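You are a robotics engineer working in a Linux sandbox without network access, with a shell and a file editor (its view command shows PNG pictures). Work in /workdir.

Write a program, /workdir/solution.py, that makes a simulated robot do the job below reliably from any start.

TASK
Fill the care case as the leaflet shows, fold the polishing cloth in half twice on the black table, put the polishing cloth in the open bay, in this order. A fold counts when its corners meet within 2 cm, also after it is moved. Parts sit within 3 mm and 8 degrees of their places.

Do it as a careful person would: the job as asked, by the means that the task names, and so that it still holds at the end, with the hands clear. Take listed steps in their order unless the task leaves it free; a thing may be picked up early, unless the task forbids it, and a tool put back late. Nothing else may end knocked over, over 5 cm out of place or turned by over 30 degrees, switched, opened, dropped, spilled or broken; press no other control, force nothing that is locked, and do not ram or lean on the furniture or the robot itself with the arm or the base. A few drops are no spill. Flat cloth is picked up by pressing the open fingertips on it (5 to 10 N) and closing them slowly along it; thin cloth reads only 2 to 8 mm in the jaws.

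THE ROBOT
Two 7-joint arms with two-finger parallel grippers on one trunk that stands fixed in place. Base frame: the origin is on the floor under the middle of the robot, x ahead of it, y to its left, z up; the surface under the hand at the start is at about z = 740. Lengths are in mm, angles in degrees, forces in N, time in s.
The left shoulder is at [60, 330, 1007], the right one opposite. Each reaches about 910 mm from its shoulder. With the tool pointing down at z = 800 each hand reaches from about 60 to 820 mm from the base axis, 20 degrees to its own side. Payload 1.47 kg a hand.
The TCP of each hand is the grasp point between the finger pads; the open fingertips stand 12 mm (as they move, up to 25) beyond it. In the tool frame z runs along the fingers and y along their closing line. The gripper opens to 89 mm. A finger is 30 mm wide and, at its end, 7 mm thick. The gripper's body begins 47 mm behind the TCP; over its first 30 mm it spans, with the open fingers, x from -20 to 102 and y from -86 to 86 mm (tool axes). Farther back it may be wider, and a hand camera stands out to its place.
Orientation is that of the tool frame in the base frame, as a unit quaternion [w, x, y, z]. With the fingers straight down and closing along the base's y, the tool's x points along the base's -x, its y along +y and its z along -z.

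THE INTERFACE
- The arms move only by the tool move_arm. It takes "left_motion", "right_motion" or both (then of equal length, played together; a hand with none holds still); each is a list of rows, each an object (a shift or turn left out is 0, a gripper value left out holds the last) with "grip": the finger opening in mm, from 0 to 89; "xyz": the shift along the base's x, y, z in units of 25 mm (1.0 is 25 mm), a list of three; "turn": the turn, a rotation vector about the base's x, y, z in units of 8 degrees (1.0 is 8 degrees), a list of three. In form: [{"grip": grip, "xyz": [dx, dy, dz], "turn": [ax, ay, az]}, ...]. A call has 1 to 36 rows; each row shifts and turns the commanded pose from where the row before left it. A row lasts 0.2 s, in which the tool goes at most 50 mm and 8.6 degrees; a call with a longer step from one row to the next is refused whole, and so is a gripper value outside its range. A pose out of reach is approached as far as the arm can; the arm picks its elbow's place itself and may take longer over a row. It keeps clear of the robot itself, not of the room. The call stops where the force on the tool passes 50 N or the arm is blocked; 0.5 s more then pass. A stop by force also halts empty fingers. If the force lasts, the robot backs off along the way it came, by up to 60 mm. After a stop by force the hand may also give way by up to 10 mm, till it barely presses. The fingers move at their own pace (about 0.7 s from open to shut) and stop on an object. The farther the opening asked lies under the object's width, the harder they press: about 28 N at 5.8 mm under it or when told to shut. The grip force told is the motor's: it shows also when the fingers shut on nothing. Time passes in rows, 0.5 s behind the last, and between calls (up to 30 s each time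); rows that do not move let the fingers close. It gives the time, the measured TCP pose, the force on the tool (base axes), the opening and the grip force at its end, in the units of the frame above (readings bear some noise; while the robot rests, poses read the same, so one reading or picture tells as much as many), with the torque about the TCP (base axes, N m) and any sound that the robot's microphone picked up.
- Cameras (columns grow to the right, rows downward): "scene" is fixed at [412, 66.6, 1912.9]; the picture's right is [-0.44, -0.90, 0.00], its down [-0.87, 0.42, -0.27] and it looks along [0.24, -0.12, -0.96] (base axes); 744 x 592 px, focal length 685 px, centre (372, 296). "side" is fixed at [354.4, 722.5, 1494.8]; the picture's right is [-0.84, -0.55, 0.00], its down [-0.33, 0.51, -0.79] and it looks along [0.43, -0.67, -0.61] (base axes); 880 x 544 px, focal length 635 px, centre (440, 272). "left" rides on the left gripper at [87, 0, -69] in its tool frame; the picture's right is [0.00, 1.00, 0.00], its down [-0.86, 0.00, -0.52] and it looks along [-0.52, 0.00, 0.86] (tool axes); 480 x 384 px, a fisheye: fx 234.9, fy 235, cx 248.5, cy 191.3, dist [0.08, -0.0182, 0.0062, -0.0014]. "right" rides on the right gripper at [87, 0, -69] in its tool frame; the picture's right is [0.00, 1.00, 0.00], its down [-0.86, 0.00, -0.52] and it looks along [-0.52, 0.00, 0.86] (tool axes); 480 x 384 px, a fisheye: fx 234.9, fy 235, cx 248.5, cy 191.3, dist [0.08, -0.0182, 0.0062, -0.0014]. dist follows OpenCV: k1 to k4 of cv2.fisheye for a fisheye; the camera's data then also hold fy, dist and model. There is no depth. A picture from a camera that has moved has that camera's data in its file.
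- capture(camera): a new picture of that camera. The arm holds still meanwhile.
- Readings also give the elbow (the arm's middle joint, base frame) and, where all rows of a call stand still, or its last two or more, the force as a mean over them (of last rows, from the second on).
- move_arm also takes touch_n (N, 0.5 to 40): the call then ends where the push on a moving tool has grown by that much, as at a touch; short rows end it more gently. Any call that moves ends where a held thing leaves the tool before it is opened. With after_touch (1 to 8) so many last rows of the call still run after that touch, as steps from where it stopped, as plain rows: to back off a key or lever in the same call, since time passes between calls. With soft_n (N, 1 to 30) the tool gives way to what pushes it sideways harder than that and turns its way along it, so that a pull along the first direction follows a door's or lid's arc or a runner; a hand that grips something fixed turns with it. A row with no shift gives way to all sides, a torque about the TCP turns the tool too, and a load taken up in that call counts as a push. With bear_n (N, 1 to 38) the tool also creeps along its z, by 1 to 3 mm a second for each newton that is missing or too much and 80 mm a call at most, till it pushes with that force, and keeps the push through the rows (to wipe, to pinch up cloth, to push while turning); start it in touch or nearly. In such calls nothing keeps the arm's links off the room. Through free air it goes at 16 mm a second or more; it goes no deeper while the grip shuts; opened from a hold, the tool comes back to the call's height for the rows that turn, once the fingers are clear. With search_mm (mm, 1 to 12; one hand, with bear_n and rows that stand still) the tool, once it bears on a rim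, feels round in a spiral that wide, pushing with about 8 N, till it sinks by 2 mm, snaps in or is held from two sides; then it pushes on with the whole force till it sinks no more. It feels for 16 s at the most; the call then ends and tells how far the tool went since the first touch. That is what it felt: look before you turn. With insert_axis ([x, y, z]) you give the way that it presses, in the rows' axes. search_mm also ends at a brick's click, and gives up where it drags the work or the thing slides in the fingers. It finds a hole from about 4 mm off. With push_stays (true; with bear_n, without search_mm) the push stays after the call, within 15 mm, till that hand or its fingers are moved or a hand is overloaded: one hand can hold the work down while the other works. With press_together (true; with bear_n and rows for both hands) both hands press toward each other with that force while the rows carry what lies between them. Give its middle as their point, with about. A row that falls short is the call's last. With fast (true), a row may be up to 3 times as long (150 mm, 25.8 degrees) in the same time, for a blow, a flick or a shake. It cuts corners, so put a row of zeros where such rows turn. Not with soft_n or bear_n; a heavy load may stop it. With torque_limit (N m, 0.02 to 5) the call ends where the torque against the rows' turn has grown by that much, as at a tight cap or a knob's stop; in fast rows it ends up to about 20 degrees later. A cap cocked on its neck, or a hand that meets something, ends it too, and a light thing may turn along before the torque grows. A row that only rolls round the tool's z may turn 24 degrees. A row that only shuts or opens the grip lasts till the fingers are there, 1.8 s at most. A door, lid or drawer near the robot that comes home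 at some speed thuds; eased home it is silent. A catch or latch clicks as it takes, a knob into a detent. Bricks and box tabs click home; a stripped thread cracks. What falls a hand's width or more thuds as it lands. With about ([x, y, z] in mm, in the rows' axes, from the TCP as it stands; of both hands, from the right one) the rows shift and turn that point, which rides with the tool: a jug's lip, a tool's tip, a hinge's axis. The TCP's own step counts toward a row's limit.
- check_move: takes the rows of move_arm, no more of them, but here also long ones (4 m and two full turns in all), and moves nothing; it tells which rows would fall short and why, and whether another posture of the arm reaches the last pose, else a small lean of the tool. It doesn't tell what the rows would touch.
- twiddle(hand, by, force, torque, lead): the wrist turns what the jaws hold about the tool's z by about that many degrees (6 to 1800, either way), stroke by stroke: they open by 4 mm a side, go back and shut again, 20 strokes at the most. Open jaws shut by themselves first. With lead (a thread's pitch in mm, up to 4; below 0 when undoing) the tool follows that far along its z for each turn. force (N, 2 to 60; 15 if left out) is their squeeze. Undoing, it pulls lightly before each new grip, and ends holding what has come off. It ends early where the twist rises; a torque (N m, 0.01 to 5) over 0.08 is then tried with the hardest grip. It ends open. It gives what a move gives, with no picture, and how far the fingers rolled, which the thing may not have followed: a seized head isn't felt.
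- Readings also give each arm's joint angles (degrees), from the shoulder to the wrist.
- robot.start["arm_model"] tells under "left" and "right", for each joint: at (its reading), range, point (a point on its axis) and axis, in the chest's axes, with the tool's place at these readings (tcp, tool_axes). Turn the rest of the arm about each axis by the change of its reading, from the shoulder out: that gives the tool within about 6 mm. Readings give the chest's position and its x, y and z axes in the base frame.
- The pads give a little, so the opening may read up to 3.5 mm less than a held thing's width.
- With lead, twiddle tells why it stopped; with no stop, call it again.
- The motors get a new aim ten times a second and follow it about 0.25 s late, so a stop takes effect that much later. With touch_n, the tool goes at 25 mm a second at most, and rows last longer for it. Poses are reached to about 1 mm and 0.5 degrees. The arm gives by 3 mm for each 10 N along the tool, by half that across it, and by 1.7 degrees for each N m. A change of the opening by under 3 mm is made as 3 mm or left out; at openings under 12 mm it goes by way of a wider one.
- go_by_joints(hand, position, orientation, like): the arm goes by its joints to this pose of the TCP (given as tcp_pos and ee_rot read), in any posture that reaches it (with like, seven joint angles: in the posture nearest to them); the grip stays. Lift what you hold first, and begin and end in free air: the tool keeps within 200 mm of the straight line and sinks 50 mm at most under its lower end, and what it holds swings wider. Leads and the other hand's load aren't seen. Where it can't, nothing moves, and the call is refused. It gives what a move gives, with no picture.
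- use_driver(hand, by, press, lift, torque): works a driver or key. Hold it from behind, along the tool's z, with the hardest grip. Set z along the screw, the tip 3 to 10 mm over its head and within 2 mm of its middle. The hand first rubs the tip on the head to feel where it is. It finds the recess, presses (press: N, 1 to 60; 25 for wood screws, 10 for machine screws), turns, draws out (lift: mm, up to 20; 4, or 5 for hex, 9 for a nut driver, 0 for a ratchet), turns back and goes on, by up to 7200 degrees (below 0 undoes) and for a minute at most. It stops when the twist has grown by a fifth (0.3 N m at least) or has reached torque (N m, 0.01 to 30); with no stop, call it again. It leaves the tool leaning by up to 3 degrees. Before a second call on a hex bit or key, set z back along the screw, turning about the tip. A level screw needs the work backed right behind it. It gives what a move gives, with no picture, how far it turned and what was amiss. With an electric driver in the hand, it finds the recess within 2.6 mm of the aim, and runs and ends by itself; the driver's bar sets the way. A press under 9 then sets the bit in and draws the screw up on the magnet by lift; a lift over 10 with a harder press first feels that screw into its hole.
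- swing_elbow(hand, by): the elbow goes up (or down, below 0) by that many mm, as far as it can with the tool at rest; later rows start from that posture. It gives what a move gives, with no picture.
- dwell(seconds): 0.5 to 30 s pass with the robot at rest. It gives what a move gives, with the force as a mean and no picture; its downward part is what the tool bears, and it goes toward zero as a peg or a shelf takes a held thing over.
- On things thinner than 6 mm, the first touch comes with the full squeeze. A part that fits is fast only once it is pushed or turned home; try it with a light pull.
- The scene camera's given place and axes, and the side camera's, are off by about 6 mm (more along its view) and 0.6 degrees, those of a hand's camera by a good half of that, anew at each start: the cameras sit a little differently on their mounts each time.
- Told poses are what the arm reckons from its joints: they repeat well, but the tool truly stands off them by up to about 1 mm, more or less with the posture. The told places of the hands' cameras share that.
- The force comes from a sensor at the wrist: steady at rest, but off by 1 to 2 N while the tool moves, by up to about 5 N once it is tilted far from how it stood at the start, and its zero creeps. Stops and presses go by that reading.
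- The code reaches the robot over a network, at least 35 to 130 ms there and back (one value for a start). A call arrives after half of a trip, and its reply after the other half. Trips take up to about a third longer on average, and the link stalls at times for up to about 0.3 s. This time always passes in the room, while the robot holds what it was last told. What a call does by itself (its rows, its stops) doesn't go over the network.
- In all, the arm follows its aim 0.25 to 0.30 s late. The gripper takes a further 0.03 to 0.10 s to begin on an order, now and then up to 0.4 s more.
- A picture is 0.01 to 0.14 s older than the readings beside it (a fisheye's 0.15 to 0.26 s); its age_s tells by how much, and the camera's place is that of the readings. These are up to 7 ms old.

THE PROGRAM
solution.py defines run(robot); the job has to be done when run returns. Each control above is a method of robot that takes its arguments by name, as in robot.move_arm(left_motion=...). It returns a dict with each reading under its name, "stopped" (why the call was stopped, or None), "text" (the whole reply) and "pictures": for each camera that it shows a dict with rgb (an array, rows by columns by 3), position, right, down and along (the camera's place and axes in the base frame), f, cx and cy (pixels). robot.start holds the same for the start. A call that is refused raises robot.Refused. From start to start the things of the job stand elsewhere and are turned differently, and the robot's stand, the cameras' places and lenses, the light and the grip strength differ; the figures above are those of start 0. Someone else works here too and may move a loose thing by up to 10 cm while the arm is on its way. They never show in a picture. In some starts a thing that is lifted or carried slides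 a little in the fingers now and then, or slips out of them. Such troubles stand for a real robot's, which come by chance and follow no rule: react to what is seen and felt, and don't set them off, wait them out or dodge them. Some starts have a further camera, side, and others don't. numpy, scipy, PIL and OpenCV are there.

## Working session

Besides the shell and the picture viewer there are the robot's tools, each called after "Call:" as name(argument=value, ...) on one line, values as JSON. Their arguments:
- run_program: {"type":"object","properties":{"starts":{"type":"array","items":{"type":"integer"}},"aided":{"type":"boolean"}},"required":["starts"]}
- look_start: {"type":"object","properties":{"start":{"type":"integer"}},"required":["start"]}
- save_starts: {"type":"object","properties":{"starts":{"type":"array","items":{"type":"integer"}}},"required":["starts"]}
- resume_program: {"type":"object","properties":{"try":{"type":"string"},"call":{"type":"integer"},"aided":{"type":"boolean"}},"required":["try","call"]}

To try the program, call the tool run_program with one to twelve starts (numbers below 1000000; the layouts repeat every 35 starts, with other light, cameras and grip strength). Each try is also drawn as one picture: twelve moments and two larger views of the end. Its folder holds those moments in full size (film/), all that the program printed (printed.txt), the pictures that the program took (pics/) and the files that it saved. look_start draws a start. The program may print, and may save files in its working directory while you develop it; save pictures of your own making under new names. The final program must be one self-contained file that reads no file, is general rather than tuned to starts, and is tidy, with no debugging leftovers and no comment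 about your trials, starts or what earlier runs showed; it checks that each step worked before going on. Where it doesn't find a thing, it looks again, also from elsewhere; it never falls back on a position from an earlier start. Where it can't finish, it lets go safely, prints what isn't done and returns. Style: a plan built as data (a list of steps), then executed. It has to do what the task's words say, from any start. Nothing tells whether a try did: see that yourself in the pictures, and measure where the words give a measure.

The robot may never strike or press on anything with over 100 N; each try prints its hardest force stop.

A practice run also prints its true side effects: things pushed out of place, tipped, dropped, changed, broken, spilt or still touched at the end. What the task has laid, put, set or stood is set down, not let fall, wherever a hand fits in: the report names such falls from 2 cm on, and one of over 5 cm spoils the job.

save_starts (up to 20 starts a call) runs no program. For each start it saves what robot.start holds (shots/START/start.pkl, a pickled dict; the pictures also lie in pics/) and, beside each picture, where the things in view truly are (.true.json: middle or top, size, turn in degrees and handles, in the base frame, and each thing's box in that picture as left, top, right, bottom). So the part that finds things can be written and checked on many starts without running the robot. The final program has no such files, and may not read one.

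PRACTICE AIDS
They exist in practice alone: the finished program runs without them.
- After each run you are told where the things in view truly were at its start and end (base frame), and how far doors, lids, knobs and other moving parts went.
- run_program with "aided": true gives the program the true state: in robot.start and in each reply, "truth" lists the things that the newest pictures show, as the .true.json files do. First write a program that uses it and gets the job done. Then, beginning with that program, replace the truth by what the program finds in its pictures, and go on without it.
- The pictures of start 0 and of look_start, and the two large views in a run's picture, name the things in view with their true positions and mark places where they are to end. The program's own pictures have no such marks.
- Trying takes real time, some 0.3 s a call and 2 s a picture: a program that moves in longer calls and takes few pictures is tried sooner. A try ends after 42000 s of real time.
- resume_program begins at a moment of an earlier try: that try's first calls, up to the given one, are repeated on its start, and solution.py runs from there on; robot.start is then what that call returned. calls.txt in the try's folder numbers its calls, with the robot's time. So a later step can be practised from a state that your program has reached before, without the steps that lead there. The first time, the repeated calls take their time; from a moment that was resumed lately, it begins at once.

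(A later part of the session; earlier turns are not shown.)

View /workdir/shots/29/pics/000_scene.png

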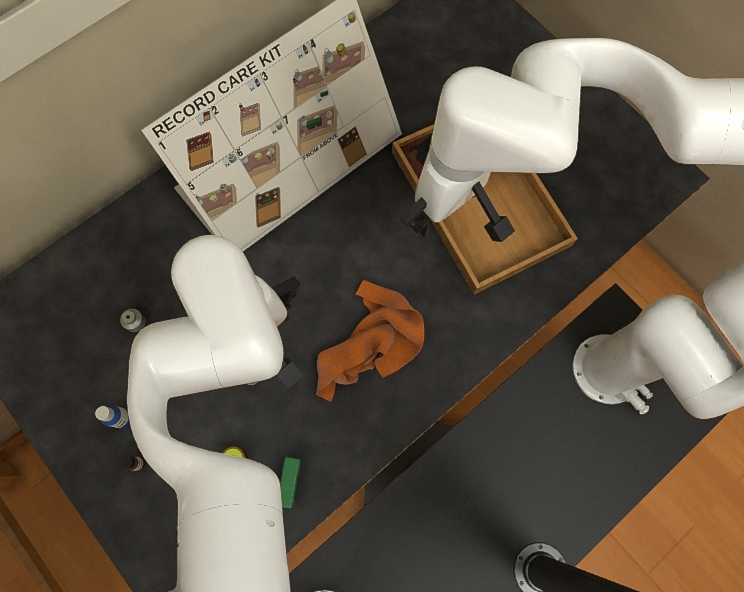

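Call:
run_program(starts=[217,218,219,220,221,222,223,224,225,226,227,248])

```text
start 217: the program ran to its end; ended at 1409 s after 655 calls; force stops 0; side effects: none; picture: runs/028_start217/film.png
truly, at the start (base frame, mm): care case middle [704.0, -376.0, 760.0], turned -173.0 degrees; groove wash bottle middle [792.0, 260.0, 789.0], turned 153.0 degrees; stylus drops vial middle [583.0, 297.0, 770.0], turned 147.0 degrees; bubble level middle [549.0, 495.0, 756.0], turned 134.0 degrees; singles adapter middle [622.0, 372.0, 759.0], turned 136.0 degrees; tip putty pot middle [736.0, 412.0, 760.0], turned 29.0 degrees; groove brush middle [518.0, 378.0, 759.0], turned 147.0 degrees; polishing cloth middle [613.0, 9.0, 762.0], its own corners [[561.0, 111.0, 741.0], [623.0, 16.0, 741.0], [703.0, -14.0, 754.0], [546.0, -1.0, 741.0]], 20% lying open; black table top [750.0, -20.0, 740.0], turned -90.0 degrees; open bay top [697.0, -316.0, 748.0], turned -173.0 degrees
truly, at the end (base frame, mm): care case middle [704.0, -376.0, 760.0], turned -173.0 degrees; groove wash bottle middle [788.0, -497.0, 797.0], turned 89.0 degrees; stylus drops vial middle [791.0, -433.0, 778.0], turned 90.0 degrees; bubble level middle [719.0, -505.0, 764.0], turned -55.0 degrees; singles adapter middle [649.0, -513.0, 767.0], turned 84.0 degrees; tip putty pot middle [633.0, -450.0, 768.0], turned -42.0 degrees; groove brush middle [712.0, -443.0, 767.0], turned -173.0 degrees; polishing cloth middle [695.0, -316.0, 752.0], its own corners [[631.0, -398.0, 752.0], [632.0, -395.0, 756.0], [633.0, -397.0, 757.0], [632.0, -396.0, 751.0]], 26% lying open; black table top [750.0, -20.0, 740.0], turned -90.0 degrees; open bay top [697.0, -316.0, 748.0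], turned -173.0 degrees
seat the bubble level: stopped in row 10 (left hand): the held thing left the tool; the commanded pose is now the measured one
seat the bubble level: the hand met something on its way down to the bubble level
seat the bubble level: stopped in row 10 (right hand): the held thing left the tool; the commanded pose is now the measured one
seat the bubble level: stopped in row 17 (right hand): the held thing left the tool; the commanded pose is now the measured one
seat the singles adapter: stopped in row 8 (right hand): the held thing left the tool; the commanded pose is now the measured one
seat the groove brush: stopped in row 10 (left hand): the held thing left the tool; the commanded pose is now the measured one
All done.

start 218: the program ran to its end; ended at 951 s after 458 calls; force stops 0; side effects: none; picture: runs/028_start218/film.png
truly, at the start (base frame, mm): care case middle [673.0, -273.0, 760.0], turned 19.0 degrees; groove wash bottle middle [614.0, 468.0, 789.0], turned -74.0 degrees; stylus drops vial middle [480.0, 73.0, 770.0], turned -110.0 degrees; bubble level middle [759.0, 297.0, 756.0], turned 19.0 degrees; singles adapter middle [530.0, 228.0, 759.0], turned 104.0 degrees; tip putty pot middle [607.0, 357.0, 760.0], turned 91.0 degrees; groove brush middle [472.0, 507.0, 759.0], turned 51.0 degrees; polishing cloth middle [617.0, 133.0, 759.0], its own corners [[592.0, 246.0, 741.0], [604.0, 152.0, 741.0], [721.0, 57.0, 741.0], [527.0, 112.0, 741.0]], 26% lying open; black table top [750.0, 80.0, 740.0], turned -90.0 degrees; open bay top [693.0, -331.0, 748.0], turned 19.0 degrees
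truly, at the end (base frame, mm): care case middle [673.0, -273.0, 760.0], turned 19.0 degrees; groove wash bottle middle [566.0, -173.0, 797.0], turned -132.0 degrees; stylus drops vial middle [576.0, -237.0, 778.0], turned -133.0 degrees; bubble level middle [632.0, -151.0, 764.0], turned -52.0 degrees; singles adapter middle [698.0, -127.0, 767.0], turned 92.0 degrees; tip putty pot middle [726.0, -184.0, 768.0], turned 31.0 degrees; groove brush middle [652.0, -210.0, 767.0], turned 19.0 degrees; polishing cloth middle [693.0, -325.0, 755.0], its own corners [[602.0, -282.0, 751.0], [597.0, -284.0, 753.0], [600.0, -281.0, 754.0], [604.0, -285.0, 749.0]], 25% lying open; black table top [750.0, 80.0, 740.0], turned -90.0 degrees; open bay top [693.0, -331.0, 748.0], turned 19.0 degrees
seat the wash bottle: stopped in row 6 (left hand): the held thing left the tool; the commanded pose is now the measured one
All done.

start 219: the program ran to its end; ended at 1171 s after 544 calls; force stops 0; side effects: none; picture: runs/028_start219/film.png
truly, at the start (base frame, mm): care case middle [677.0, -228.0, 760.0], turned 2.0 degrees; groove wash bottle middle [582.0, 236.0, 789.0], turned 120.0 degrees; stylus drops vial middle [494.0, 360.0, 770.0], turned -30.0 degrees; bubble level middle [604.0, 407.0, 756.0], turned 157.0 degrees; singles adapter middle [782.0, 80.0, 759.0], turned -25.0 degrees; tip putty pot middle [759.0, 208.0, 760.0], turned -59.0 degrees; groove brush middle [763.0, 363.0, 759.0], turned 42.0 degrees; polishing cloth middle [614.0, 100.0, 764.0], its own corners [[581.0, 209.0, 742.0], [616.0, 95.0, 741.0], [710.0, 60.0, 750.0], [556.0, 139.0, 770.0]], 19% lying open; black table top [800.0, 30.0, 740.0], turned -90.0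 degrees; open bay top [679.0, -289.0, 748.0], turned 2.0 degrees
truly, at the end (base frame, mm): care case middle [677.0, -228.0, 760.0], turned 2.0 degrees; groove wash bottle middle [602.0, -100.0, 797.0], turned 107.0 degrees; stylus drops vial middle [595.0, -165.0, 778.0], turned 13.0 degrees; bubble level middle [673.0, -98.0, 764.0], turned 163.0 degrees; singles adapter middle [743.0, -95.0, 767.0], turned -79.0 degrees; tip putty pot middle [753.0, -159.0, 768.0], turned -138.0 degrees; groove brush middle [675.0, -162.0, 767.0], turned 2.0 degrees; polishing cloth middle [579.0, 28.0, 744.0], its own corners [[741.0, 80.0, 744.0], [739.0, 82.0, 744.0], [427.0, 106.0, 733.0], [430.0, 105.0, 742.0]], 48% lying open; black table top [800.0, 30.0, 740.0], turned -90.0 degrees; open bay top [679.0, -289.0, 748.0], turned 2.0 degrees
Not done: slide the halved cloth to the edge; fold the cloth again; slide the folded cloth to the edge; put the cloth in the bay; draw the cloth off the bay's walls

start 220: the program ran to its end; ended at 1128 s after 535 calls; force stops 0; side effects: none; picture: runs/028_start220/film.png
truly, at the start (base frame, mm): care case middle [697.0, -252.0, 760.0], turned 40.0 degrees; groove wash bottle middle [827.0, 292.0, 789.0], turned 7.0 degrees; stylus drops vial middle [485.0, 482.0, 770.0], turned 102.0 degrees; bubble level middle [549.0, 458.0, 756.0], turned 124.0 degrees; singles adapter middle [499.0, 365.0, 759.0], turned 161.0 degrees; tip putty pot middle [674.0, 340.0, 760.0], turned -103.0 degrees; groove brush middle [731.0, 427.0, 759.0], turned 116.0 degrees; polishing cloth middle [688.0, 42.0, 760.0], its own corners [[672.0, 150.0, 741.0], [694.0, 40.0, 741.0], [788.0, -43.0, 745.0], [616.0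, 78.0, 761.0]], 24% lying open; black table top [800.0, 30.0, 740.0], turned -90.0 degrees; open bay top [736.0, -299.0, 748.0], turned 40.0 degrees
truly, at the end (base frame, mm): care case middle [697.0, -252.0, 760.0], turned 40.0 degrees; groove wash bottle middle [560.0, -196.0, 797.0], turned -92.0 degrees; stylus drops vial middle [594.0, -252.0, 778.0], turned 51.0 degrees; bubble level middle [615.0, -152.0, 764.0], turned 178.0 degrees; singles adapter middle [669.0, -107.0, 767.0], turned 128.0 degrees; tip putty pot middle [716.0, -152.0, 768.0], turned -149.0 degrees; groove brush middle [655.0, -201.0, 767.0], turned -140.0 degrees; polishing cloth middle [744.0, -302.0, 752.0], its own corners [[725.0, -399.0, 751.0], [725.0, -400.0, 749.0], [725.0, -401.0, 757.0], [721.0, -400.0, 757.0]], 27% lying open; black table top [800.0, 30.0, 740.0], turned -90.0 degrees; open bay top [736.0, -299.0, 748.0], turned 40.0 degrees
spread the cloth: an arm fell short of its aim
spread the cloth: an arm fell short of its aim
All done.

start 221: the program ran to its end; ended at 925 s after 436 calls; force stops 0; side effects: none; picture: runs/028_start221/film.png
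truly, at the start (base frame, mm): care case middle [546.0, -489.0, 760.0], turned 49.0 degrees; groove wash bottle middle [716.0, 121.0, 789.0], turned -60.0 degrees; stylus drops vial middle [600.0, 79.0, 770.0], turned 20.0 degrees; bubble level middle [582.0, 315.0, 756.0], turned -85.0 degrees; singles adapter middle [337.0, 358.0, 759.0], turned 172.0 degrees; tip putty pot middle [351.0, 119.0, 760.0], turned 74.0 degrees; groove brush middle [454.0, 239.0, 759.0], turned 34.0 degrees; polishing cloth middle [524.0, -28.0, 762.0], its own corners [[490.0, 80.0, 741.0], [539.0, -22.0, 741.0], [616.0, -46.0, 741.0], [448.0, -37.0, 742.0]], 21% lying open; black table top [650.0, -120.0, 740.0], turned -90.0 degrees; open bay top [592.0, -530.0, 748.0], turned 49.0 degrees
truly, at the end (base frame, mm): care case middle [546.0, -490.0, 760.0], turned 49.0 degrees; groove wash bottle middle [403.0, -457.0, 797.0], turned -55.0 degrees; stylus drops vial middle [444.0, -507.0, 778.0], turned -53.0 degrees; bubble level middle [449.0, -403.0, 764.0], turned 178.0 degrees; singles adapter middle [496.0, -352.0, 767.0], turned 74.0 degrees; tip putty pot middle [549.0, -388.0, 768.0], turned 2.0 degrees; groove brush middle [498.0, -446.0, 767.0], turned 49.0 degrees; polishing cloth middle [588.0, -521.0, 752.0], its own corners [[489.0, -532.0, 758.0], [489.0, -531.0, 753.0], [485.0, -531.0, 756.0], [489.0, -533.0, 756.0]], 27% lying open; black table top [650.0, -120.0, 740.0], turned -90.0 degrees; open bay top [592.0, -530.0, 748.0], turned 49.0 degrees
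All done.

start 222: the program ran to its end; ended at 2170 s after 918 calls; force stops 0; side effects: none; picture: runs/028_start222/film.png
truly, at the start (base frame, mm): care case middle [628.0, -441.0, 760.0], turned 173.0 degrees; groove wash bottle middle [704.0, 136.0, 789.0], turned 90.0 degrees; stylus drops vial middle [565.0, 202.0, 770.0], turned 65.0 degrees; bubble level middle [726.0, 457.0, 756.0], turned 146.0 degrees; singles adapter middle [480.0, 273.0, 759.0], turned 66.0 degrees; tip putty pot middle [397.0, 137.0, 760.0], turned 139.0 degrees; groove brush middle [573.0, 363.0, 759.0], turned 10.0 degrees; polishing cloth middle [557.0, -46.0, 763.0], its own corners [[556.0, 94.0, 747.0], [566.0, -40.0, 741.0], [619.0, -78.0, 745.0], [497.0, -26.0, 742.0]], 22% lying open; black table top [700.0, -70.0, 740.0], turned -90.0 degrees; open bay top [635.0, -380.0, 748.0], turned 173.0 degrees
truly, at the end (base frame, mm): care case middle [628.0, -441.0, 760.0], turned 173.0 degrees; groove wash bottle middle [683.0, -578.0, 797.0], turned 29.0 degrees; stylus drops vial middle [700.0, -515.0, 778.0], turned 78.0 degrees; bubble level middle [613.0, -571.0, 764.0], turned -3.0 degrees; singles adapter middle [544.0, -562.0, 767.0], turned -31.0 degrees; tip putty pot middle [543.0, -497.0, 768.0], turned 74.0 degrees; groove brush middle [542.0, 124.0, 753.0], turned 42.0 degrees; polishing cloth middle [557.0, -46.0, 763.0], its own corners [[556.0, 94.0, 747.0], [566.0, -40.0, 741.0], [619.0, -78.0, 745.0], [497.0, -26.0, 742.0]], 22% lying open; black table top [700.0, -70.0, 740.0], turned -90.0 degrees; open bay top [635.0, -380.0, 748.0], turned 173.0 degrees
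seat the groove brush: stopped in row 9 (left hand): the held thing left the tool; the commanded pose is now the measured one
seat the groove brush: stopped in row 5 (right hand): the held thing left the tool; the commanded pose is now the measured one
seat the groove brush: the groove brush is not where it was seen
seat the groove brush: the groove brush is not where it was seen
seat the groove brush: the groove brush is not where it was seen
seat the groove brush: the groove brush is not where it was seen
seat the groove brush: the groove brush is not where it was seen
seat the groove brush: the groove brush is not where it was seen
seat the groove brush: the groove brush is not where it was seen
seat the groove brush: the groove brush is not where it was seen
seat the groove brush: the groove brush is not where it was seen
seat the groove brush: the groove brush is not where it was seen
seat the groove brush: the groove brush is not where it was seen
seat the groove brush: the groove brush is not where it was seen
seat the groove brush: the groove brush is not where it was seen
seat the groove brush: the groove brush is not where it was seen
seat the groove brush: the groove brush is not where it was seen
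seat the groove brush: the groove brush is not where it was seen
seat the groove brush: the groove brush is not where it was seen
seat the groove brush: the groove brush is not where it was seen
Not done: seat the groove brush; spread the cloth; fold the cloth; slide the halved cloth to the edge; fold the cloth again; slide the folded cloth to the edge; put the cloth in the bay; draw the cloth off the bay's walls

start 223: the program ran to its end; ended at 812 s after 406 calls; force stops 0; side effects: none; picture: runs/028_start223/film.png
truly, at the start (base frame, mm): care case middle [631.0, -365.0, 760.0], turned -139.0 degrees; groove wash bottle middle [671.0, 424.0, 789.0], turned 23.0 degrees; stylus drops vial middle [658.0, 188.0, 770.0], turned -42.0 degrees; bubble level middle [502.0, 407.0, 756.0], turned -62.0 degrees; singles adapter middle [397.0, 112.0, 759.0], turned -97.0 degrees; tip putty pot middle [599.0, 399.0, 760.0], turned 77.0 degrees; groove brush middle [428.0, 499.0, 759.0], turned -85.0 degrees; polishing cloth middle [602.0, 91.0, 757.0], its own corners [[580.0, 206.0, 741.0], [590.0, 96.0, 741.0], [710.0, 2.0, 741.0], [507.0, 62.0, 741.0]], 28% lying open; black table top [700.0, 30.0, 740.0], turned -90.0 degrees; open bay top [591.0, -318.0, 748.0], turned -139.0 degrees
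truly, at the end (base frame, mm): care case middle [631.0, -365.0, 760.0], turned -139.0 degrees; groove wash bottle middle [769.0, -418.0, 797.0], turned -61.0 degrees; stylus drops vial middle [734.0, -362.0, 778.0], turned -110.0 degrees; bubble level middle [717.0, -463.0, 764.0], turned -177.0 degrees; singles adapter middle [664.0, -509.0, 767.0], turned -162.0 degrees; tip putty pot middle [616.0, -465.0, 768.0], turned -7.0 degrees; groove brush middle [675.0, -415.0, 767.0], turned -140.0 degrees; polishing cloth middle [591.0, -303.0, 756.0], its own corners [[497.0, -301.0, 750.0], [486.0, -310.0, 754.0], [491.0, -305.0, 755.0], [500.0, -303.0, 749.0]], 25% lying open; black table top [700.0, 30.0, 740.0], turned -90.0 degrees; open bay top [591.0, -318.0, 748.0], turned -139.0 degrees
All done.

start 224: the program ran to its end; ended at 712 s after 344 calls; force stops 0; side effects: none; picture: runs/028_start224/film.png
truly, at the start (base frame, mm): care case middle [563.0, -368.0, 760.0], turned -73.0 degrees; groove wash bottle middle [671.0, 210.0, 789.0], turned -76.0 degrees; stylus drops vial middle [515.0, 306.0, 770.0], turned 35.0 degrees; bubble level middle [682.0, 89.0, 756.0], turned -119.0 degrees; singles adapter middle [492.0, 33.0, 759.0], turned 92.0 degrees; tip putty pot middle [684.0, 273.0, 760.0], turned 158.0 degrees; groove brush middle [494.0, 202.0, 759.0], turned -130.0 degrees; polishing cloth middle [550.0, -45.0, 756.0], its own corners [[529.0, 66.0, 741.0], [548.0, -31.0, 741.0], [654.0, -152.0, 741.0], [442.0, -95.0, 741.0]], 30% lying open; black table top [700.0, -120.0, 740.0], turned -90.0 degrees; open bay top [505.0, -385.0, 748.0], turned -73.0 degrees
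truly, at the end (base frame, mm): care case middle [563.0, -368.0, 760.0], turned -73.0 degrees; groove wash bottle middle [668.0, -263.0, 797.0], turned -75.0 degrees; stylus drops vial middle [603.0, -272.0, 778.0], turned -84.0 degrees; bubble level middle [688.0, -329.0, 764.0], turned -114.0 degrees; singles adapter middle [707.0, -397.0, 767.0], turned 77.0 degrees; tip putty pot middle [650.0, -423.0, 768.0], turned 98.0 degrees; groove brush middle [626.0, -349.0, 767.0], turned 106.0 degrees; polishing cloth middle [503.0, -375.0, 755.0], its own corners [[545.0, -284.0, 752.0], [543.0, -284.0, 753.0], [543.0, -287.0, 755.0], [543.0, -286.0, 750.0]], 25% lying open; black table top [700.0, -120.0, 740.0], turned -90.0 degrees; open bay top [505.0, -385.0, 748.0], turned -73.0 degrees
All done.

start 225: the program ran to its end; ended at 853 s after 448 calls; force stops 0; side effects: none; picture: runs/028_start225/film.png
truly, at the start (base frame, mm): care case middle [739.0, -316.0, 760.0], turned -87.0 degrees; groove wash bottle middle [690.0, 411.0, 789.0], turned 18.0 degrees; stylus drops vial middle [532.0, 200.0, 770.0], turned 94.0 degrees; bubble level middle [558.0, 418.0, 756.0], turned 110.0 degrees; singles adapter middle [745.0, 150.0, 759.0], turned -117.0 degrees; tip putty pot middle [522.0, 308.0, 760.0], turned -44.0 degrees; groove brush middle [567.0, 500.0, 759.0], turned 43.0 degrees; polishing cloth middle [635.0, 50.0, 761.0], its own corners [[639.0, 188.0, 742.0], [644.0, 49.0, 741.0], [735.0, -5.0, 741.0], [544.0, 51.0, 741.0]], 22% lying open; black table top [800.0, -20.0, 740.0], turned -90.0 degrees; open bay top [678.0, -320.0, 748.0], turned -87.0 degrees
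truly, at the end (base frame, mm): care case middle [740.0, -316.0, 760.0], turned -86.0 degrees; groove wash bottle middle [864.0, -238.0, 797.0], turned -39.0 degrees; stylus drops vial middle [801.0, -232.0, 778.0], turned 68.0 degrees; bubble level middle [870.0, -309.0, 764.0], turned 51.0 degrees; singles adapter middle [874.0, -377.0, 767.0], turned -171.0 degrees; tip putty pot middle [811.0, -390.0, 768.0], turned -100.0 degrees; groove brush middle [806.0, -311.0, 767.0], turned 94.0 degrees; polishing cloth middle [671.0, -319.0, 752.0], its own corners [[595.0, -253.0, 761.0], [599.0, -251.0, 751.0], [596.0, -252.0, 752.0], [597.0, -250.0, 754.0]], 26% lying open; black table top [800.0, -20.0, 740.0], turned -90.0 degrees; open bay top [679.0, -320.0, 748.0], turned -86.0 degrees
seat the bubble level: stopped in row 6 (right hand): the held thing left the tool; the commanded pose is now the measured one
seat the groove brush: stopped in row 9 (left hand): the held thing left the tool; the commanded pose is now the measured one
All done.

start 226: the program ran to its end; ended at 760 s after 396 calls; force stops 0; side effects: none; picture: runs/028_start226/film.png
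truly, at the start (base frame, mm): care case middle [647.0, -325.0, 760.0], turned -101.0 degrees; groove wash bottle middle [655.0, 257.0, 789.0], turned -107.0 degrees; stylus drops vial middle [661.0, 151.0, 770.0], turned -95.0 degrees; bubble level middle [507.0, 268.0, 756.0], turned -156.0 degrees; singles adapter middle [457.0, 410.0, 759.0], turned 103.0 degrees; tip putty pot middle [584.0, 304.0, 760.0], turned 41.0 degrees; groove brush middle [424.0, 294.0, 759.0], turned -100.0 degrees; polishing cloth middle [547.0, 35.0, 759.0], its own corners [[520.0, 149.0, 741.0], [543.0, 56.0, 741.0], [651.0, -69.0, 741.0], [453.0, 19.0, 741.0]], 29% lying open; black table top [700.0, -20.0, 740.0], turned -90.0 degrees; open bay top [587.0, -314.0, 748.0], turned -101.0 degrees
truly, at the end (base frame, mm): care case middle [647.0, -325.0, 760.0], turned -101.0 degrees; groove wash bottle middle [787.0, -280.0, 797.0], turned -168.0 degrees; stylus drops vial middle [726.0, -258.0, 778.0], turned -119.0 degrees; bubble level middle [775.0, -349.0, 764.0], turned 148.0 degrees; singles adapter middle [762.0, -418.0, 767.0], turned -18.0 degrees; tip putty pot middle [698.0, -414.0, 768.0], turned -44.0 degrees; groove brush middle [712.0, -337.0, 767.0], turned -101.0 degrees; polishing cloth middle [592.0, -302.0, 752.0], its own corners [[514.0, -355.0, 750.0], [507.0, -366.0, 754.0], [508.0, -360.0, 754.0], [516.0, -354.0, 749.0]], 27% lying open; black table top [700.0, -20.0, 740.0], turned -90.0 degrees; open bay top [587.0, -314.0, 748.0], turned -101.0 degrees
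All done.

start 227: the program ran to its end; ended at 1056 s after 480 calls; force stops 0; side effects: none; picture: runs/028_start227/film.png
truly, at the start (base frame, mm): care case middle [609.0, -255.0, 760.0], turned -159.0 degrees; groove wash bottle middle [514.0, 216.0, 789.0], turned -42.0 degrees; stylus drops vial middle [452.0, 485.0, 770.0], turned -79.0 degrees; bubble level middle [828.0, 479.0, 756.0], turned -54.0 degrees; singles adapter middle [711.0, 576.0, 759.0], turned -159.0 degrees; tip putty pot middle [712.0, 376.0, 760.0], turned -46.0 degrees; groove brush middle [517.0, 434.0, 759.0], turned -180.0 degrees; polishing cloth middle [560.0, 131.0, 761.0], its own corners [[516.0, 269.0, 743.0], [556.0, 142.0, 741.0], [657.0, 45.0, 741.0], [505.0, 138.0, 761.0]], 28% lying open; black table top [750.0, 80.0, 740.0], turned -90.0 degrees; open bay top [587.0, -198.0, 748.0], turned -159.0 degrees
truly, at the end (base frame, mm): care case middle [609.0, -255.0, 760.0], turned -159.0 degrees; groove wash bottle middle [721.0, -350.0, 797.0], turned -50.0 degrees; stylus drops vial middle [707.0, -288.0, 778.0], turned -150.0 degrees; bubble level middle [656.0, -376.0, 764.0], turned -88.0 degrees; singles adapter middle [591.0, -401.0, 767.0], turned 107.0 degrees; tip putty pot middle [561.0, -345.0, 768.0], turned -118.0 degrees; groove brush middle [634.0, -317.0, 767.0], turned -158.0 degrees; polishing cloth middle [585.0, -203.0, 755.0], its own corners [[491.0, -176.0, 754.0], [490.0, -176.0, 749.0], [487.0, -176.0, 750.0], [510.0, -181.0, 753.0]], 25% lying open; black table top [750.0, 80.0, 740.0], turned -90.0 degrees; open bay top [587.0, -198.0, 748.0], turned -159.0 degrees
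seat the singles adapter: the singles adapter seems to be out of reach
All done.

start 248: the program ran to its end; ended at 1180 s after 562 calls; force stops 0; side effects: none; picture: runs/028_start248/film.png
truly, at the start (base frame, mm): care case middle [523.0, -184.0, 760.0], turned -2.0 degrees; groove wash bottle middle [438.0, 592.0, 789.0], turned -61.0 degrees; stylus drops vial middle [383.0, 299.0, 770.0], turned -146.0 degrees; bubble level middle [541.0, 310.0, 756.0], turned -108.0 degrees; singles adapter middle [752.0, 386.0, 759.0], turned 17.0 degrees; tip putty pot middle [669.0, 584.0, 760.0], turned -111.0 degrees; groove brush middle [492.0, 412.0, 759.0], turned 31.0 degrees; polishing cloth middle [500.0, 155.0, 756.0], its own corners [[479.0, 266.0, 741.0], [499.0, 169.0, 741.0], [604.0, 48.0, 741.0], [392.0, 105.0, 741.0]], 30% lying open; black table top [650.0, 80.0, 740.0], turned -90.0 degrees; open bay top [521.0, -244.0, 748.0], turned -2.0 degrees
truly, at the end (base frame, mm): care case middle [523.0, -183.0, 760.0], turned -2.0 degrees; groove wash bottle middle [458.0, -50.0, 797.0], turned -122.0 degrees; stylus drops vial middle [445.0, -114.0, 778.0], turned -110.0 degrees; bubble level middle [527.0, -53.0, 764.0], turned -66.0 degrees; singles adapter middle [597.0, -56.0, 767.0], turned -99.0 degrees; tip putty pot middle [604.0, -120.0, 768.0], turned 129.0 degrees; groove brush middle [526.0, -117.0, 767.0], turned 178.0 degrees; polishing cloth middle [525.0, -246.0, 755.0], its own corners [[460.0, -170.0, 751.0], [455.0, -181.0, 763.0], [471.0, -177.0, 766.0], [461.0, -172.0, 749.0]], 24% lying open; black table top [650.0, 80.0, 740.0], turned -90.0 degrees; open bay top [521.0, -244.0, 748.0],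 turned -2.0 degrees
seat the groove brush: stopped in row 5 (right hand): the held thing left the tool; the commanded pose is now the measured one
seat the groove brush: the groove brush is not where it was seen
All done.
```

```bash
cd /workdir; grep -n -E "SEEN|SLID|OVERHANG|OPEN SIDE|DID" runs/028_start219/log.txt | tail -50; ls tools
```

```text
124:DID seat the bubble level t233 r656
145:DID seat the singles adapter t268 r755
175:DID seat the singles adapter t312 r877
196:DID seat the putty pot t353 r994
225:DID seat the putty pot t403 r1139
245:DID seat the groove brush t431 r1229
279:DID seat the groove brush t476 r1356
285:SEEN 1 [114, 215, 93, 148] whole [122, 215, 90, 160] D -29 0.2 pic 42 t486 r1375
308:SEEN 1 [148, 220, 92, 208] whole [148, 220, 83, 214] D -18 0.31 pic 43 t529 r1933
330:SEEN 1 [198, 177, 154, 278] whole [198, 177, 154, 278] D -43 0.34 pic 44 t575 r2455
351:SEEN 1 [50, 220, 118, 237] whole [48, 228, 118, 242] D -51 0.26 pic 45 t618 r2848
378:SEEN 1 [242, 110, 221, 140] whole [248, 116, 218, 145] D 3 0.37 pic 46 t682 r3380
406:SEEN 1 [137, 264, 112, 206] whole [137, 264, 109, 211] D -59 0.35 pic 47 t741 r3820
428:SEEN 1 [205, 283, 193, 309] whole [210, 275, 201, 309] D 24 0.69 pic 48 t788 r4143
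448:SEEN 1 [233, 309, 211, 308] whole [233, 309, 211, 317] D 23 0.77 pic 49 t831 r4395
460:SEEN 1 [249, 309, 223, 314] whole [249, 309, 223, 320] D 24 0.82 pic 50 t851 r4460
472:SEEN 1 [286, 315, 275, 312] whole [286, 315, 275, 312] D 15 0.97 pic 51 t872 r4518
484:SEEN 1 [282, 315, 289, 312] whole [282, 315, 289, 312] D 6 0.99 pic 52 t892 r4574
497:SEEN 1 [290, 310, 290, 314] whole [290, 310, 290, 314] D 5 1.0 pic 53 t912 r4626
510:OPEN SIDE 1.0
511:DID fold the cloth t940 r4776
517:SEEN 2 [143, 320, 142, 316] whole [143, 320, 142, 316] D -2 0.48 pic 54 t950 r4794
523:SLID (2,)
528:SEEN 2 [317, 144, 309, 144] whole [317, 144, 309, 144] D 2 0.47 pic 55 t977 r4864
534:SLID (2,)
539:SEEN 2 [306, 143, 293, 146] whole [306, 143, 293, 146] D 18 0.46 pic 56 t1002 r4931
544:SLID (2,)
548:SEEN 2 [310, 148, 296, 145] whole [310, 157, 294, 145] D 34 0.46 pic 57 t1014 r4974
553:SLID (2,)
557:SEEN 2 [312, 146, 294, 145] whole [312, 157, 293, 145] D 36 0.46 pic 58 t1027 r5011
563:SLID (2,)
567:SEEN 2 [310, 148, 289, 145] whole [310, 156, 291, 145] D 34 0.46 pic 59 t1041 r5056
573:SLID (2,)
577:SEEN 2 [313, 148, 289, 145] whole [313, 157, 292, 145] D 36 0.46 pic 60 t1055 r5103
583:SLID (2,)
587:SEEN 2 [312, 148, 289, 145] whole [317, 157, 292, 148] D 42 0.46 pic 61 t1069 r5146
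593:SLID (2,)
597:SEEN 2 [311, 148, 291, 145] whole [317, 158, 292, 148] D 42 0.46 pic 62 t1083 r5192
603:SLID (2,)
607:SEEN 2 [311, 147, 290, 144] whole [311, 157, 292, 144] D 34 0.46 pic 63 t1097 r5237
613:SLID (2,)
617:SEEN 2 [310, 148, 289, 145] whole [310, 157, 292, 145] D 36 0.46 pic 64 t1111 r5280
623:SLID (2,)
627:SEEN 2 [312, 146, 292, 146] whole [312, 156, 292, 146] D 37 0.46 pic 65 t1125 r5320
633:SLID (2,)
637:SEEN 2 [309, 147, 291, 145] whole [309, 157, 292, 145] D 35 0.46 pic 66 t1138 r5361
643:SLID (2,)
647:SEEN 2 [312, 146, 291, 146] whole [318, 158, 292, 148] D 43 0.46 pic 67 t1152 r5409
653:SLID (2,)
657:SEEN 2 [311, 148, 291, 146] whole [311, 158, 293, 146] D 37 0.46 pic 68 t1166 r5457
brief.sh
common.py
dry.py
kin.py
lays.py
mk_pd.py
mock.py
pdata.py
show.py
st_pd.py
sum.sh
t_186.py
t_adv.py
t_case.py
t_choose.py
t_cloth.py
t_corner.py
t_crops.py
t_dbg.py
t_edge.py
t_fall.py
t_first.py
t_ins.py
t_kit.py
t_lane.py
t_m.py
t_parts.py
t_parts2.py
t_q.py
t_q2.py
t_room.py
t_sh.py
t_shear.py
t_sp.py
t_sp2.py
t_tri.py
t_v.py
t_virt.py
v1.py
v2.py
v3.py
v4.py
v5.py
v6.py
v7.py
v8.py
v9.py
```

```bash
cd /workdir; grep -n -E "MEASURE|TOOK|SAYS|DID" runs/028_start222/log.txt | sed -n '30,90p' | cut -c1-200; echo; grep -n -E "MEASURE groove|TOOK groove|SAYS" runs/028_start248/log.txt | cut -c1-200
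```

```text
244:MEASURE groove brush left True [550.1, 115.1, 753.0] tilt 90
251:MEASURE groove brush right True [541.5, 124.9, 753.0] tilt 90
258:MEASURE groove brush left True [550.7, 114.9, 753.0] tilt 90
265:MEASURE groove brush right True [540.6, 125.4, 753.0] tilt 90
272:MEASURE groove brush left True [550.7, 114.5, 753.0] tilt 90
273:SAYS seat the groove brush: the groove brush is not where it was seen
276:DID seat the groove brush t496 r1370
283:MEASURE groove brush right True [540.6, 124.5, 753.0] tilt 90
290:MEASURE groove brush left True [550.7, 113.9, 753.0] tilt 90
297:MEASURE groove brush right True [540.9, 125.4, 753.0] tilt 90
304:MEASURE groove brush left True [550.1, 114.0, 753.0] tilt 90
311:MEASURE groove brush right True [541.4, 125.1, 753.0] tilt 90
318:MEASURE groove brush left True [549.3, 113.4, 753.0] tilt 90
319:SAYS seat the groove brush: the groove brush is not where it was seen
322:DID seat the groove brush t593 r1607
329:MEASURE groove brush right True [540.1, 125.0, 753.0] tilt 90
336:MEASURE groove brush left True [550.3, 114.8, 753.0] tilt 90
343:MEASURE groove brush right True [540.7, 124.6, 753.0] tilt 90
350:MEASURE groove brush left True [550.8, 114.0, 753.0] tilt 90
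357:MEASURE groove brush right True [540.3, 124.9, 753.0] tilt 90
364:MEASURE groove brush left True [550.3, 114.8, 753.0] tilt 90
365:SAYS seat the groove brush: the groove brush is not where it was seen
368:DID seat the groove brush t691 r1864
375:MEASURE groove brush right True [541.2, 124.5, 753.0] tilt 90
382:MEASURE groove brush left True [551.5, 115.4, 753.0] tilt 90
389:MEASURE groove brush right True [540.6, 125.0, 753.0] tilt 90
396:MEASURE groove brush left True [550.6, 114.3, 753.0] tilt 90
403:MEASURE groove brush right True [541.0, 124.3, 753.0] tilt 90
410:MEASURE groove brush left True [549.8, 113.8, 753.0] tilt 90
411:SAYS seat the groove brush: the groove brush is not where it was seen
414:DID seat the groove brush t789 r2125
421:MEASURE groove brush right True [540.8, 124.8, 753.0] tilt 90
428:MEASURE groove brush left True [550.2, 114.2, 753.0] tilt 90
435:MEASURE groove brush right True [541.6, 125.2, 753.0] tilt 90
442:MEASURE groove brush left True [549.5, 113.7, 753.0] tilt 90
449:MEASURE groove brush right True [540.9, 125.4, 753.0] tilt 90
456:MEASURE groove brush left True [550.1, 114.2, 753.0] tilt 90
457:SAYS seat the groove brush: the groove brush is not where it was seen
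460:DID seat the groove brush t886 r2397
467:MEASURE groove brush right True [540.5, 124.7, 753.0] tilt 90
474:MEASURE groove brush left True [550.5, 114.4, 753.0] tilt 90
481:MEASURE groove brush right True [540.8, 124.8, 753.0] tilt 90
488:MEASURE groove brush left True [549.8, 114.2, 753.0] tilt 90
495:MEASURE groove brush right True [541.7, 125.3, 753.0] tilt 90
502:MEASURE groove brush left True [549.3, 113.5, 753.0] tilt 90
503:SAYS seat the groove brush: the groove brush is not where it was seen
506:DID seat the groove brush t984 r2663
513:MEASURE groove brush right True [541.0, 124.8, 753.0] tilt 90
520:MEASURE groove brush left True [549.8, 114.1, 753.0] tilt 90
527:MEASURE groove brush right True [540.3, 124.2, 753.0] tilt 90
534:MEASURE groove brush left True [549.3, 113.5, 753.0] tilt 90
541:MEASURE groove brush right True [540.8, 124.1, 753.0] tilt 90
548:MEASURE groove brush left True [550.2, 114.1, 753.0] tilt 90
549:SAYS seat the groove brush: the groove brush is not where it was seen
552:DID seat the groove brush t1082 r2898
559:MEASURE groove brush right True [541.1, 125.2, 753.0] tilt 90
566:MEASURE groove brush left True [551.1, 114.8, 753.0] tilt 90
573:MEASURE groove brush right True [541.5, 125.3, 753.0] tilt 90
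580:MEASURE groove brush left True [550.2, 114.4, 753.0] tilt 90
587:MEASURE groove brush right True [541.5, 124.9, 753.0] tilt 90
594:MEASURE groove brush left True [550.0, 114.0, 753.0] tilt 90

238:MEASURE groove brush left True [492.5, 411.9, 759.0] tilt 0
244:TOOK groove brush left 0 False 26.1
258:MEASURE groove brush right True [374.3, 261.0, 759.0] tilt 0
263:TOOK groove brush right -8 True 26.1
266:SAYS seat the groove brush: stopped in row 5 (right hand): the held thing left the tool; the commanded pose is now the measured one
279:MEASURE groove brush right True [422.7, 169.3, 753.0] tilt 90
285:TOOK groove brush right -60 False 80.3
301:MEASURE groove brush right True [377.4, 239.5, 753.0] tilt 90
308:MEASURE groove brush left True [390.4, 233.2, 753.0] tilt 90
314:TOOK groove brush left 90 False 80.0
330:MEASURE groove brush right True [362.8, 235.6, 753.0] tilt 90
337:MEASURE groove brush left True [378.7, 240.9, 753.0] tilt 90
344:MEASURE groove brush right True [362.8, 236.0, 753.0] tilt 90
351:MEASURE groove brush left True [379.2, 241.0, 753.0] tilt 90
358:MEASURE groove brush right True [362.3, 235.7, 753.0] tilt 90
365:MEASURE groove brush left True [379.1, 240.6, 753.0] tilt 90
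366:SAYS seat the groove brush: the groove brush is not where it was seen
376:MEASURE groove brush right True [362.6, 236.1, 753.0] tilt 90
383:MEASURE groove brush left True [379.4, 240.4, 753.0] tilt 90
390:MEASURE groove brush right True [362.6, 236.4, 753.0] tilt 90
397:MEASURE groove brush left True [379.1, 240.3, 753.0] tilt 90
404:MEASURE groove brush right True [362.5, 236.0, 753.0] tilt 90
411:MEASURE groove brush left True [362.5, 236.7, 753.0] tilt 90
416:TOOK groove brush left 36 False 80.0
432:MEASURE groove brush right True [374.7, 242.2, 759.0] tilt 0
437:TOOK groove brush right -8 True 80.0
658:SAYS All done.
```

```bash
cd /workdir; sed -n 523,562p runs/028_start219/log.txt | cut -c1-260; cat tools/v9.py; cat tools/common.py
```

```text
SLID (2,)
  [968.0 r4848] rise l [624.4,122.4,922.5] y95 l0 F[-0.5,0.1,-0.2] g88.7 J[38,30,-24,87,12,66,108] 
  [971.6 r4854] park l [329.7,570.7,978.1] y30 l0 F[-0.4,0.0,0.0] g88.7 J[18,-36,-50,135,-28,72,14] 
  [977.2 r4863] look_from r [572.7,81.6,1074.6] y39 l15 F[-0.4,0.4,-0.5] g88.7 J[25,26,20,71,-10,69,5] 
  pic 55 right survey
SEEN 2 [317, 144, 309, 144] whole [317, 144, 309, 144] D 2 0.47 pic 55 t977 r4864
  [981.8 r4871] park r [329.9,-569.6,980.5] y-30 l0 F[-0.2,0.2,-0.8] g88.7 J[-19,-23,-20,136,-8,66,-4] 
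  [985.8 r4878] approach l [626.5,127.2,780.3] y93 l0 F[-0.6,-0.2,-0.3] g88.7 J[18,38,3,95,-2,46,114] 
  [986.9 r4882] approach l [626.7,127.2,758.8] y93 l0 F[-0.8,0.0,0.1] g88.7 J[18,40,2,95,-2,44,114] 
  [991.1 r4907] slide l [579.6,30.8,754.9] y90 l1 F[-0.5,0.8,4.1] g89.3 J[27,40,3,96,-3,43,122] 
  [992.5 r4913] rise l [577.8,30.6,825.6] y90 l0 F[-0.7,-0.1,-0.3] g88.7 J[27,33,3,95,-2,51,121] 
SLID (2,)
  [994.0 r4916] rise l [577.7,31.1,922.9] y90 l0 F[-0.5,-0.1,-0.2] g88.7 J[28,26,3,89,-1,64,121] 
  [997.9 r4923] park l [329.2,570.2,977.5] y30 l0 F[-0.7,-0.2,0.0] g88.7 J[-2,-26,-35,136,-16,67,2] 
  [1001.7 r4930] look_from r [523.9,-5.8,1075.5] y35 l15 F[-0.5,0.2,-0.6] g88.7 J[17,5,19,98,-2,62,2] 
  pic 56 right survey
SEEN 2 [306, 143, 293, 146] whole [306, 143, 293, 146] D 18 0.46 pic 56 t1002 r4931
  [1005.4 r4939] approach r [580.3,32.8,781.7] y95 l0 F[-0.8,0.4,-0.1] g88.7 J[19,46,21,84,-18,53,-50] 
  [1006.4 r4943] approach r [579.9,32.7,759.8] y95 l0 F[0.0,0.0,-0.3] g88.7 J[20,48,20,84,-19,51,-50] 
  [1008.8 r4960] slide r [579.3,32.5,754.2] y90 l0 F[-0.4,0.0,3.6] g88.7 J[20,48,19,84,-18,50,-45] 
  [1010.2 r4965] rise r [577.7,31.6,825.9] y90 l0 F[-0.6,0.2,-0.6] g88.7 J[19,42,21,84,-16,57,-46] 
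SLID (2,)
  [1011.7 r4968] rise r [577.6,31.9,902.3] y90 l0 F[-0.6,0.3,-0.8] g88.7 J[19,37,22,79,-14,67,-48] 
  [1014.5 r4972] look_from r [523.1,-5.6,1071.6] y35 l15 F[-0.5,0.2,-0.6] g88.7 J[18,5,18,98,-2,62,2] 
  pic 57 right survey
SEEN 2 [310, 148, 296, 145] whole [310, 157, 294, 145] D 34 0.46 pic 57 t1014 r4974
  [1018.1 r4980] approach r [578.6,31.9,776.7] y93 l0 F[-0.5,0.0,-0.4] g88.7 J[20,46,20,84,-18,52,-48] 
  [1019.1 r4983] approach r [579.6,30.8,759.1] y93 l0 F[-0.5,0.2,-0.6] g88.7 J[20,48,19,84,-18,51,-48] 
  [1021.6 r4996] slide r [579.4,30.7,754.5] y90 l0 F[-0.1,-0.5,3.8] g89.3 J[21,48,18,85,-18,50,-45] 
  [1023.0 r5002] rise r [578.3,30.7,825.9] y90 l0 F[-0.6,0.5,-0.6] g88.7 J[20,42,20,84,-16,57,-46] 
SLID (2,)
  [1024.4 r5004] rise r [578.2,31.6,902.5] y90 l0 F[-0.5,0.2,-0.7] g88.7 J[20,37,22,79,-14,67,-48] 
  [1027.3 r5009] look_from r [523.6,-6.6,1072.4] y35 l15 F[-0.4,0.2,-0.6] g88.7 J[18,5,18,98,-2,62,1] 
  pic 58 right survey
SEEN 2 [312, 146, 294, 145] whole [312, 157, 293, 145] D 36 0.46 pic 58 t1027 r5011
  [1030.9 r5018] approach r [580.2,31.7,778.1] y92 l0 F[-0.5,0.1,-0.4] g88.7 J[20,46,19,84,-17,52,-48] 
  [1032.0 r5021] approach r [579.8,30.8,757.4] y92 l0 F[-0.3,0.2,-0.4] g88.7 J[21,48,19,85,-18,50,-47] 
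  [1033.0 r5027] trim r [579.9,30.8,758.9] y92 l0 F[-0.4,0.3,-0.8] g88.7 J[20,48,19,85,-18,50,-47] 
  [1035.5 r5040] slide r [580.0,32.0,754.3] y90 l0 F[-0.5,-0.7,3.9] g88.7 J[21,48,18,84,-18,50,-45] 
  [1036.9 r5046] rise r [578.0,31.1,826.2] y90 l0 F[-0.4,0.0,-0.6] g88.7 J[20,42,20,84,-16,58,-46] 
from common import *
import sys,re
S=src(); ims=[]
for a in sys.argv[1:]:
    run,*w=a.split(':'); w=int(w[0]) if w else 0
    L=open(f'/workdir/runs/{run}/log.txt').read().split('\n'); ks=[]; on=False
    for l in L:
        if l.startswith('DID fold the cloth again'): on=True; ks=[]
        m=re.match(r'  pic (\d+) right survey',l)
        if on and m: ks.append(int(m[1]))
    o=pickle.load(open(f'/workdir/runs/{run}/obs/{ks[w]:03d}.pkl','rb')); o['pic']['rgb']=rd(f'/workdir/runs/{run}/pics/'+o['file'])
    v=S.View(o['pic']).remounted(o['mount'])
    c=v.on_level(v.centre+[0,-60],746)
    g=S.Grid(c,125.,0.5); im=v.sample(S.at(g.xy,746)); im=((im/255.)**.8*255).astype(np.uint8)
    T={t['name']:t for t in o['truth']}.get('polishing cloth')
    if T:
        for i,p in enumerate(T['own_corners']):
            u=g.pixel(v.on_level(v.project(p),746)).astype(int); cv2.circle(im,tuple(u.tolist()),3,(0,255,255),1); cv2.putText(im,str(int(p[2]-740)),tuple((u+5).tolist()),0,.4,(0,255,255))
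    ims.append(label(im,a))
save('a.png',tile(ims,3))
import pickle, json, glob, os, numpy as np, cv2
def load(s): return pickle.load(open(f'/workdir/shots/{s}/start.pkl','rb'))
def truth(s):
    out={}
    for f in sorted(glob.glob(f'/workdir/shots/{s}/pics/*.true.json')):
        for t in json.load(open(f))['things']: out.setdefault(t['name'],t)
    return out
def save(name,rgb): cv2.imwrite('/workdir/view/'+name,np.ascontiguousarray(rgb[...,::-1]))
def tile(ims,n):
    h=max(i.shape[0] for i in ims); w=max(i.shape[1] for i in ims)
    r=(len(ims)+n-1)//n
    o=np.zeros((r*h,n*w,3),np.uint8)
    for k,i in enumerate(ims): o[k//n*h:k//n*h+i.shape[0],k%n*w:k%n*w+i.shape[1]]=i
    return o
def label(im,t):
    im=np.ascontiguousarray(im).copy(); cv2.putText(im,str(t),(5,22),0,0.7,(255,255,0),2); return im
def pics(run,pat='*'):
    return sorted(f for f in glob.glob(f'/workdir/runs/{run}/pics/{pat}.png'))
def rd(f): return cv2.imread(f)[...,::-1].copy()
def pic(f):
    p=json.load(open(f[:-4]+'.json')); p['rgb']=rd(f); return p
def zoom(im,k): return cv2.resize(im,None,fx=k,fy=k,interpolation=cv2.INTER_CUBIC if k>1 else cv2.INTER_AREA)
def nm(f): return os.path.basename(f)[:-4]
def obs(run):
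    out=[]
    for f in sorted(glob.glob(f'/workdir/runs/{run}/obs/*.pkl')):
        o=pickle.load(open(f,'rb')); o['pic']['rgb']=rd(f'/workdir/runs/{run}/pics/'+o['file']); o['k']=int(f[-7:-4]); o['run']=run
        o['T']={t['name']:t for t in o['truth']}; out.append(o)
    return out
def runs(n): return sorted((os.path.basename(p) for p in glob.glob(f'/workdir/runs/{n:03d}_*')),key=lambda r:int(r.split('start')[1].split('_')[0]))
def src(*names):
    import types,sys
    m=types.ModuleType('S'); sys.modules['S']=m
    for f in sorted(glob.glob('/workdir/src/*.py')):
        if not names or os.path.basename(f)[0] in names: exec(compile(open(f).read(),f,'exec'),m.__dict__)
    return m
def top(S,o,half=220,cell=1.0,z=743,centre=None,mark=True,gamma=.8):
    v=S.View(o['pic']); c=o['T'].get('polishing cloth')
    if o.get('mount') is not None: v=v.remounted(o['mount'])
    g=S.Grid(centre if centre is not None else c['centre'],half,cell)
    im=v.sample(S.at(g.xy,z)); im=((im/255.)**gamma*255).astype(np.uint8)
    if mark and c:
        for i,p in enumerate(c['own_corners']):
            u=g.pixel(v.on_level(v.project(p),z)).astype(int); cv2.circle(im,tuple(u.tolist()),4,(0,255,255),1); cv2.putText(im,str(i),tuple((u+5).tolist()),0,.4,(0,255,255))
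    return label(im,f"{o['run'].split('start')[1]}:{o['k']} {o['tag']}")
```

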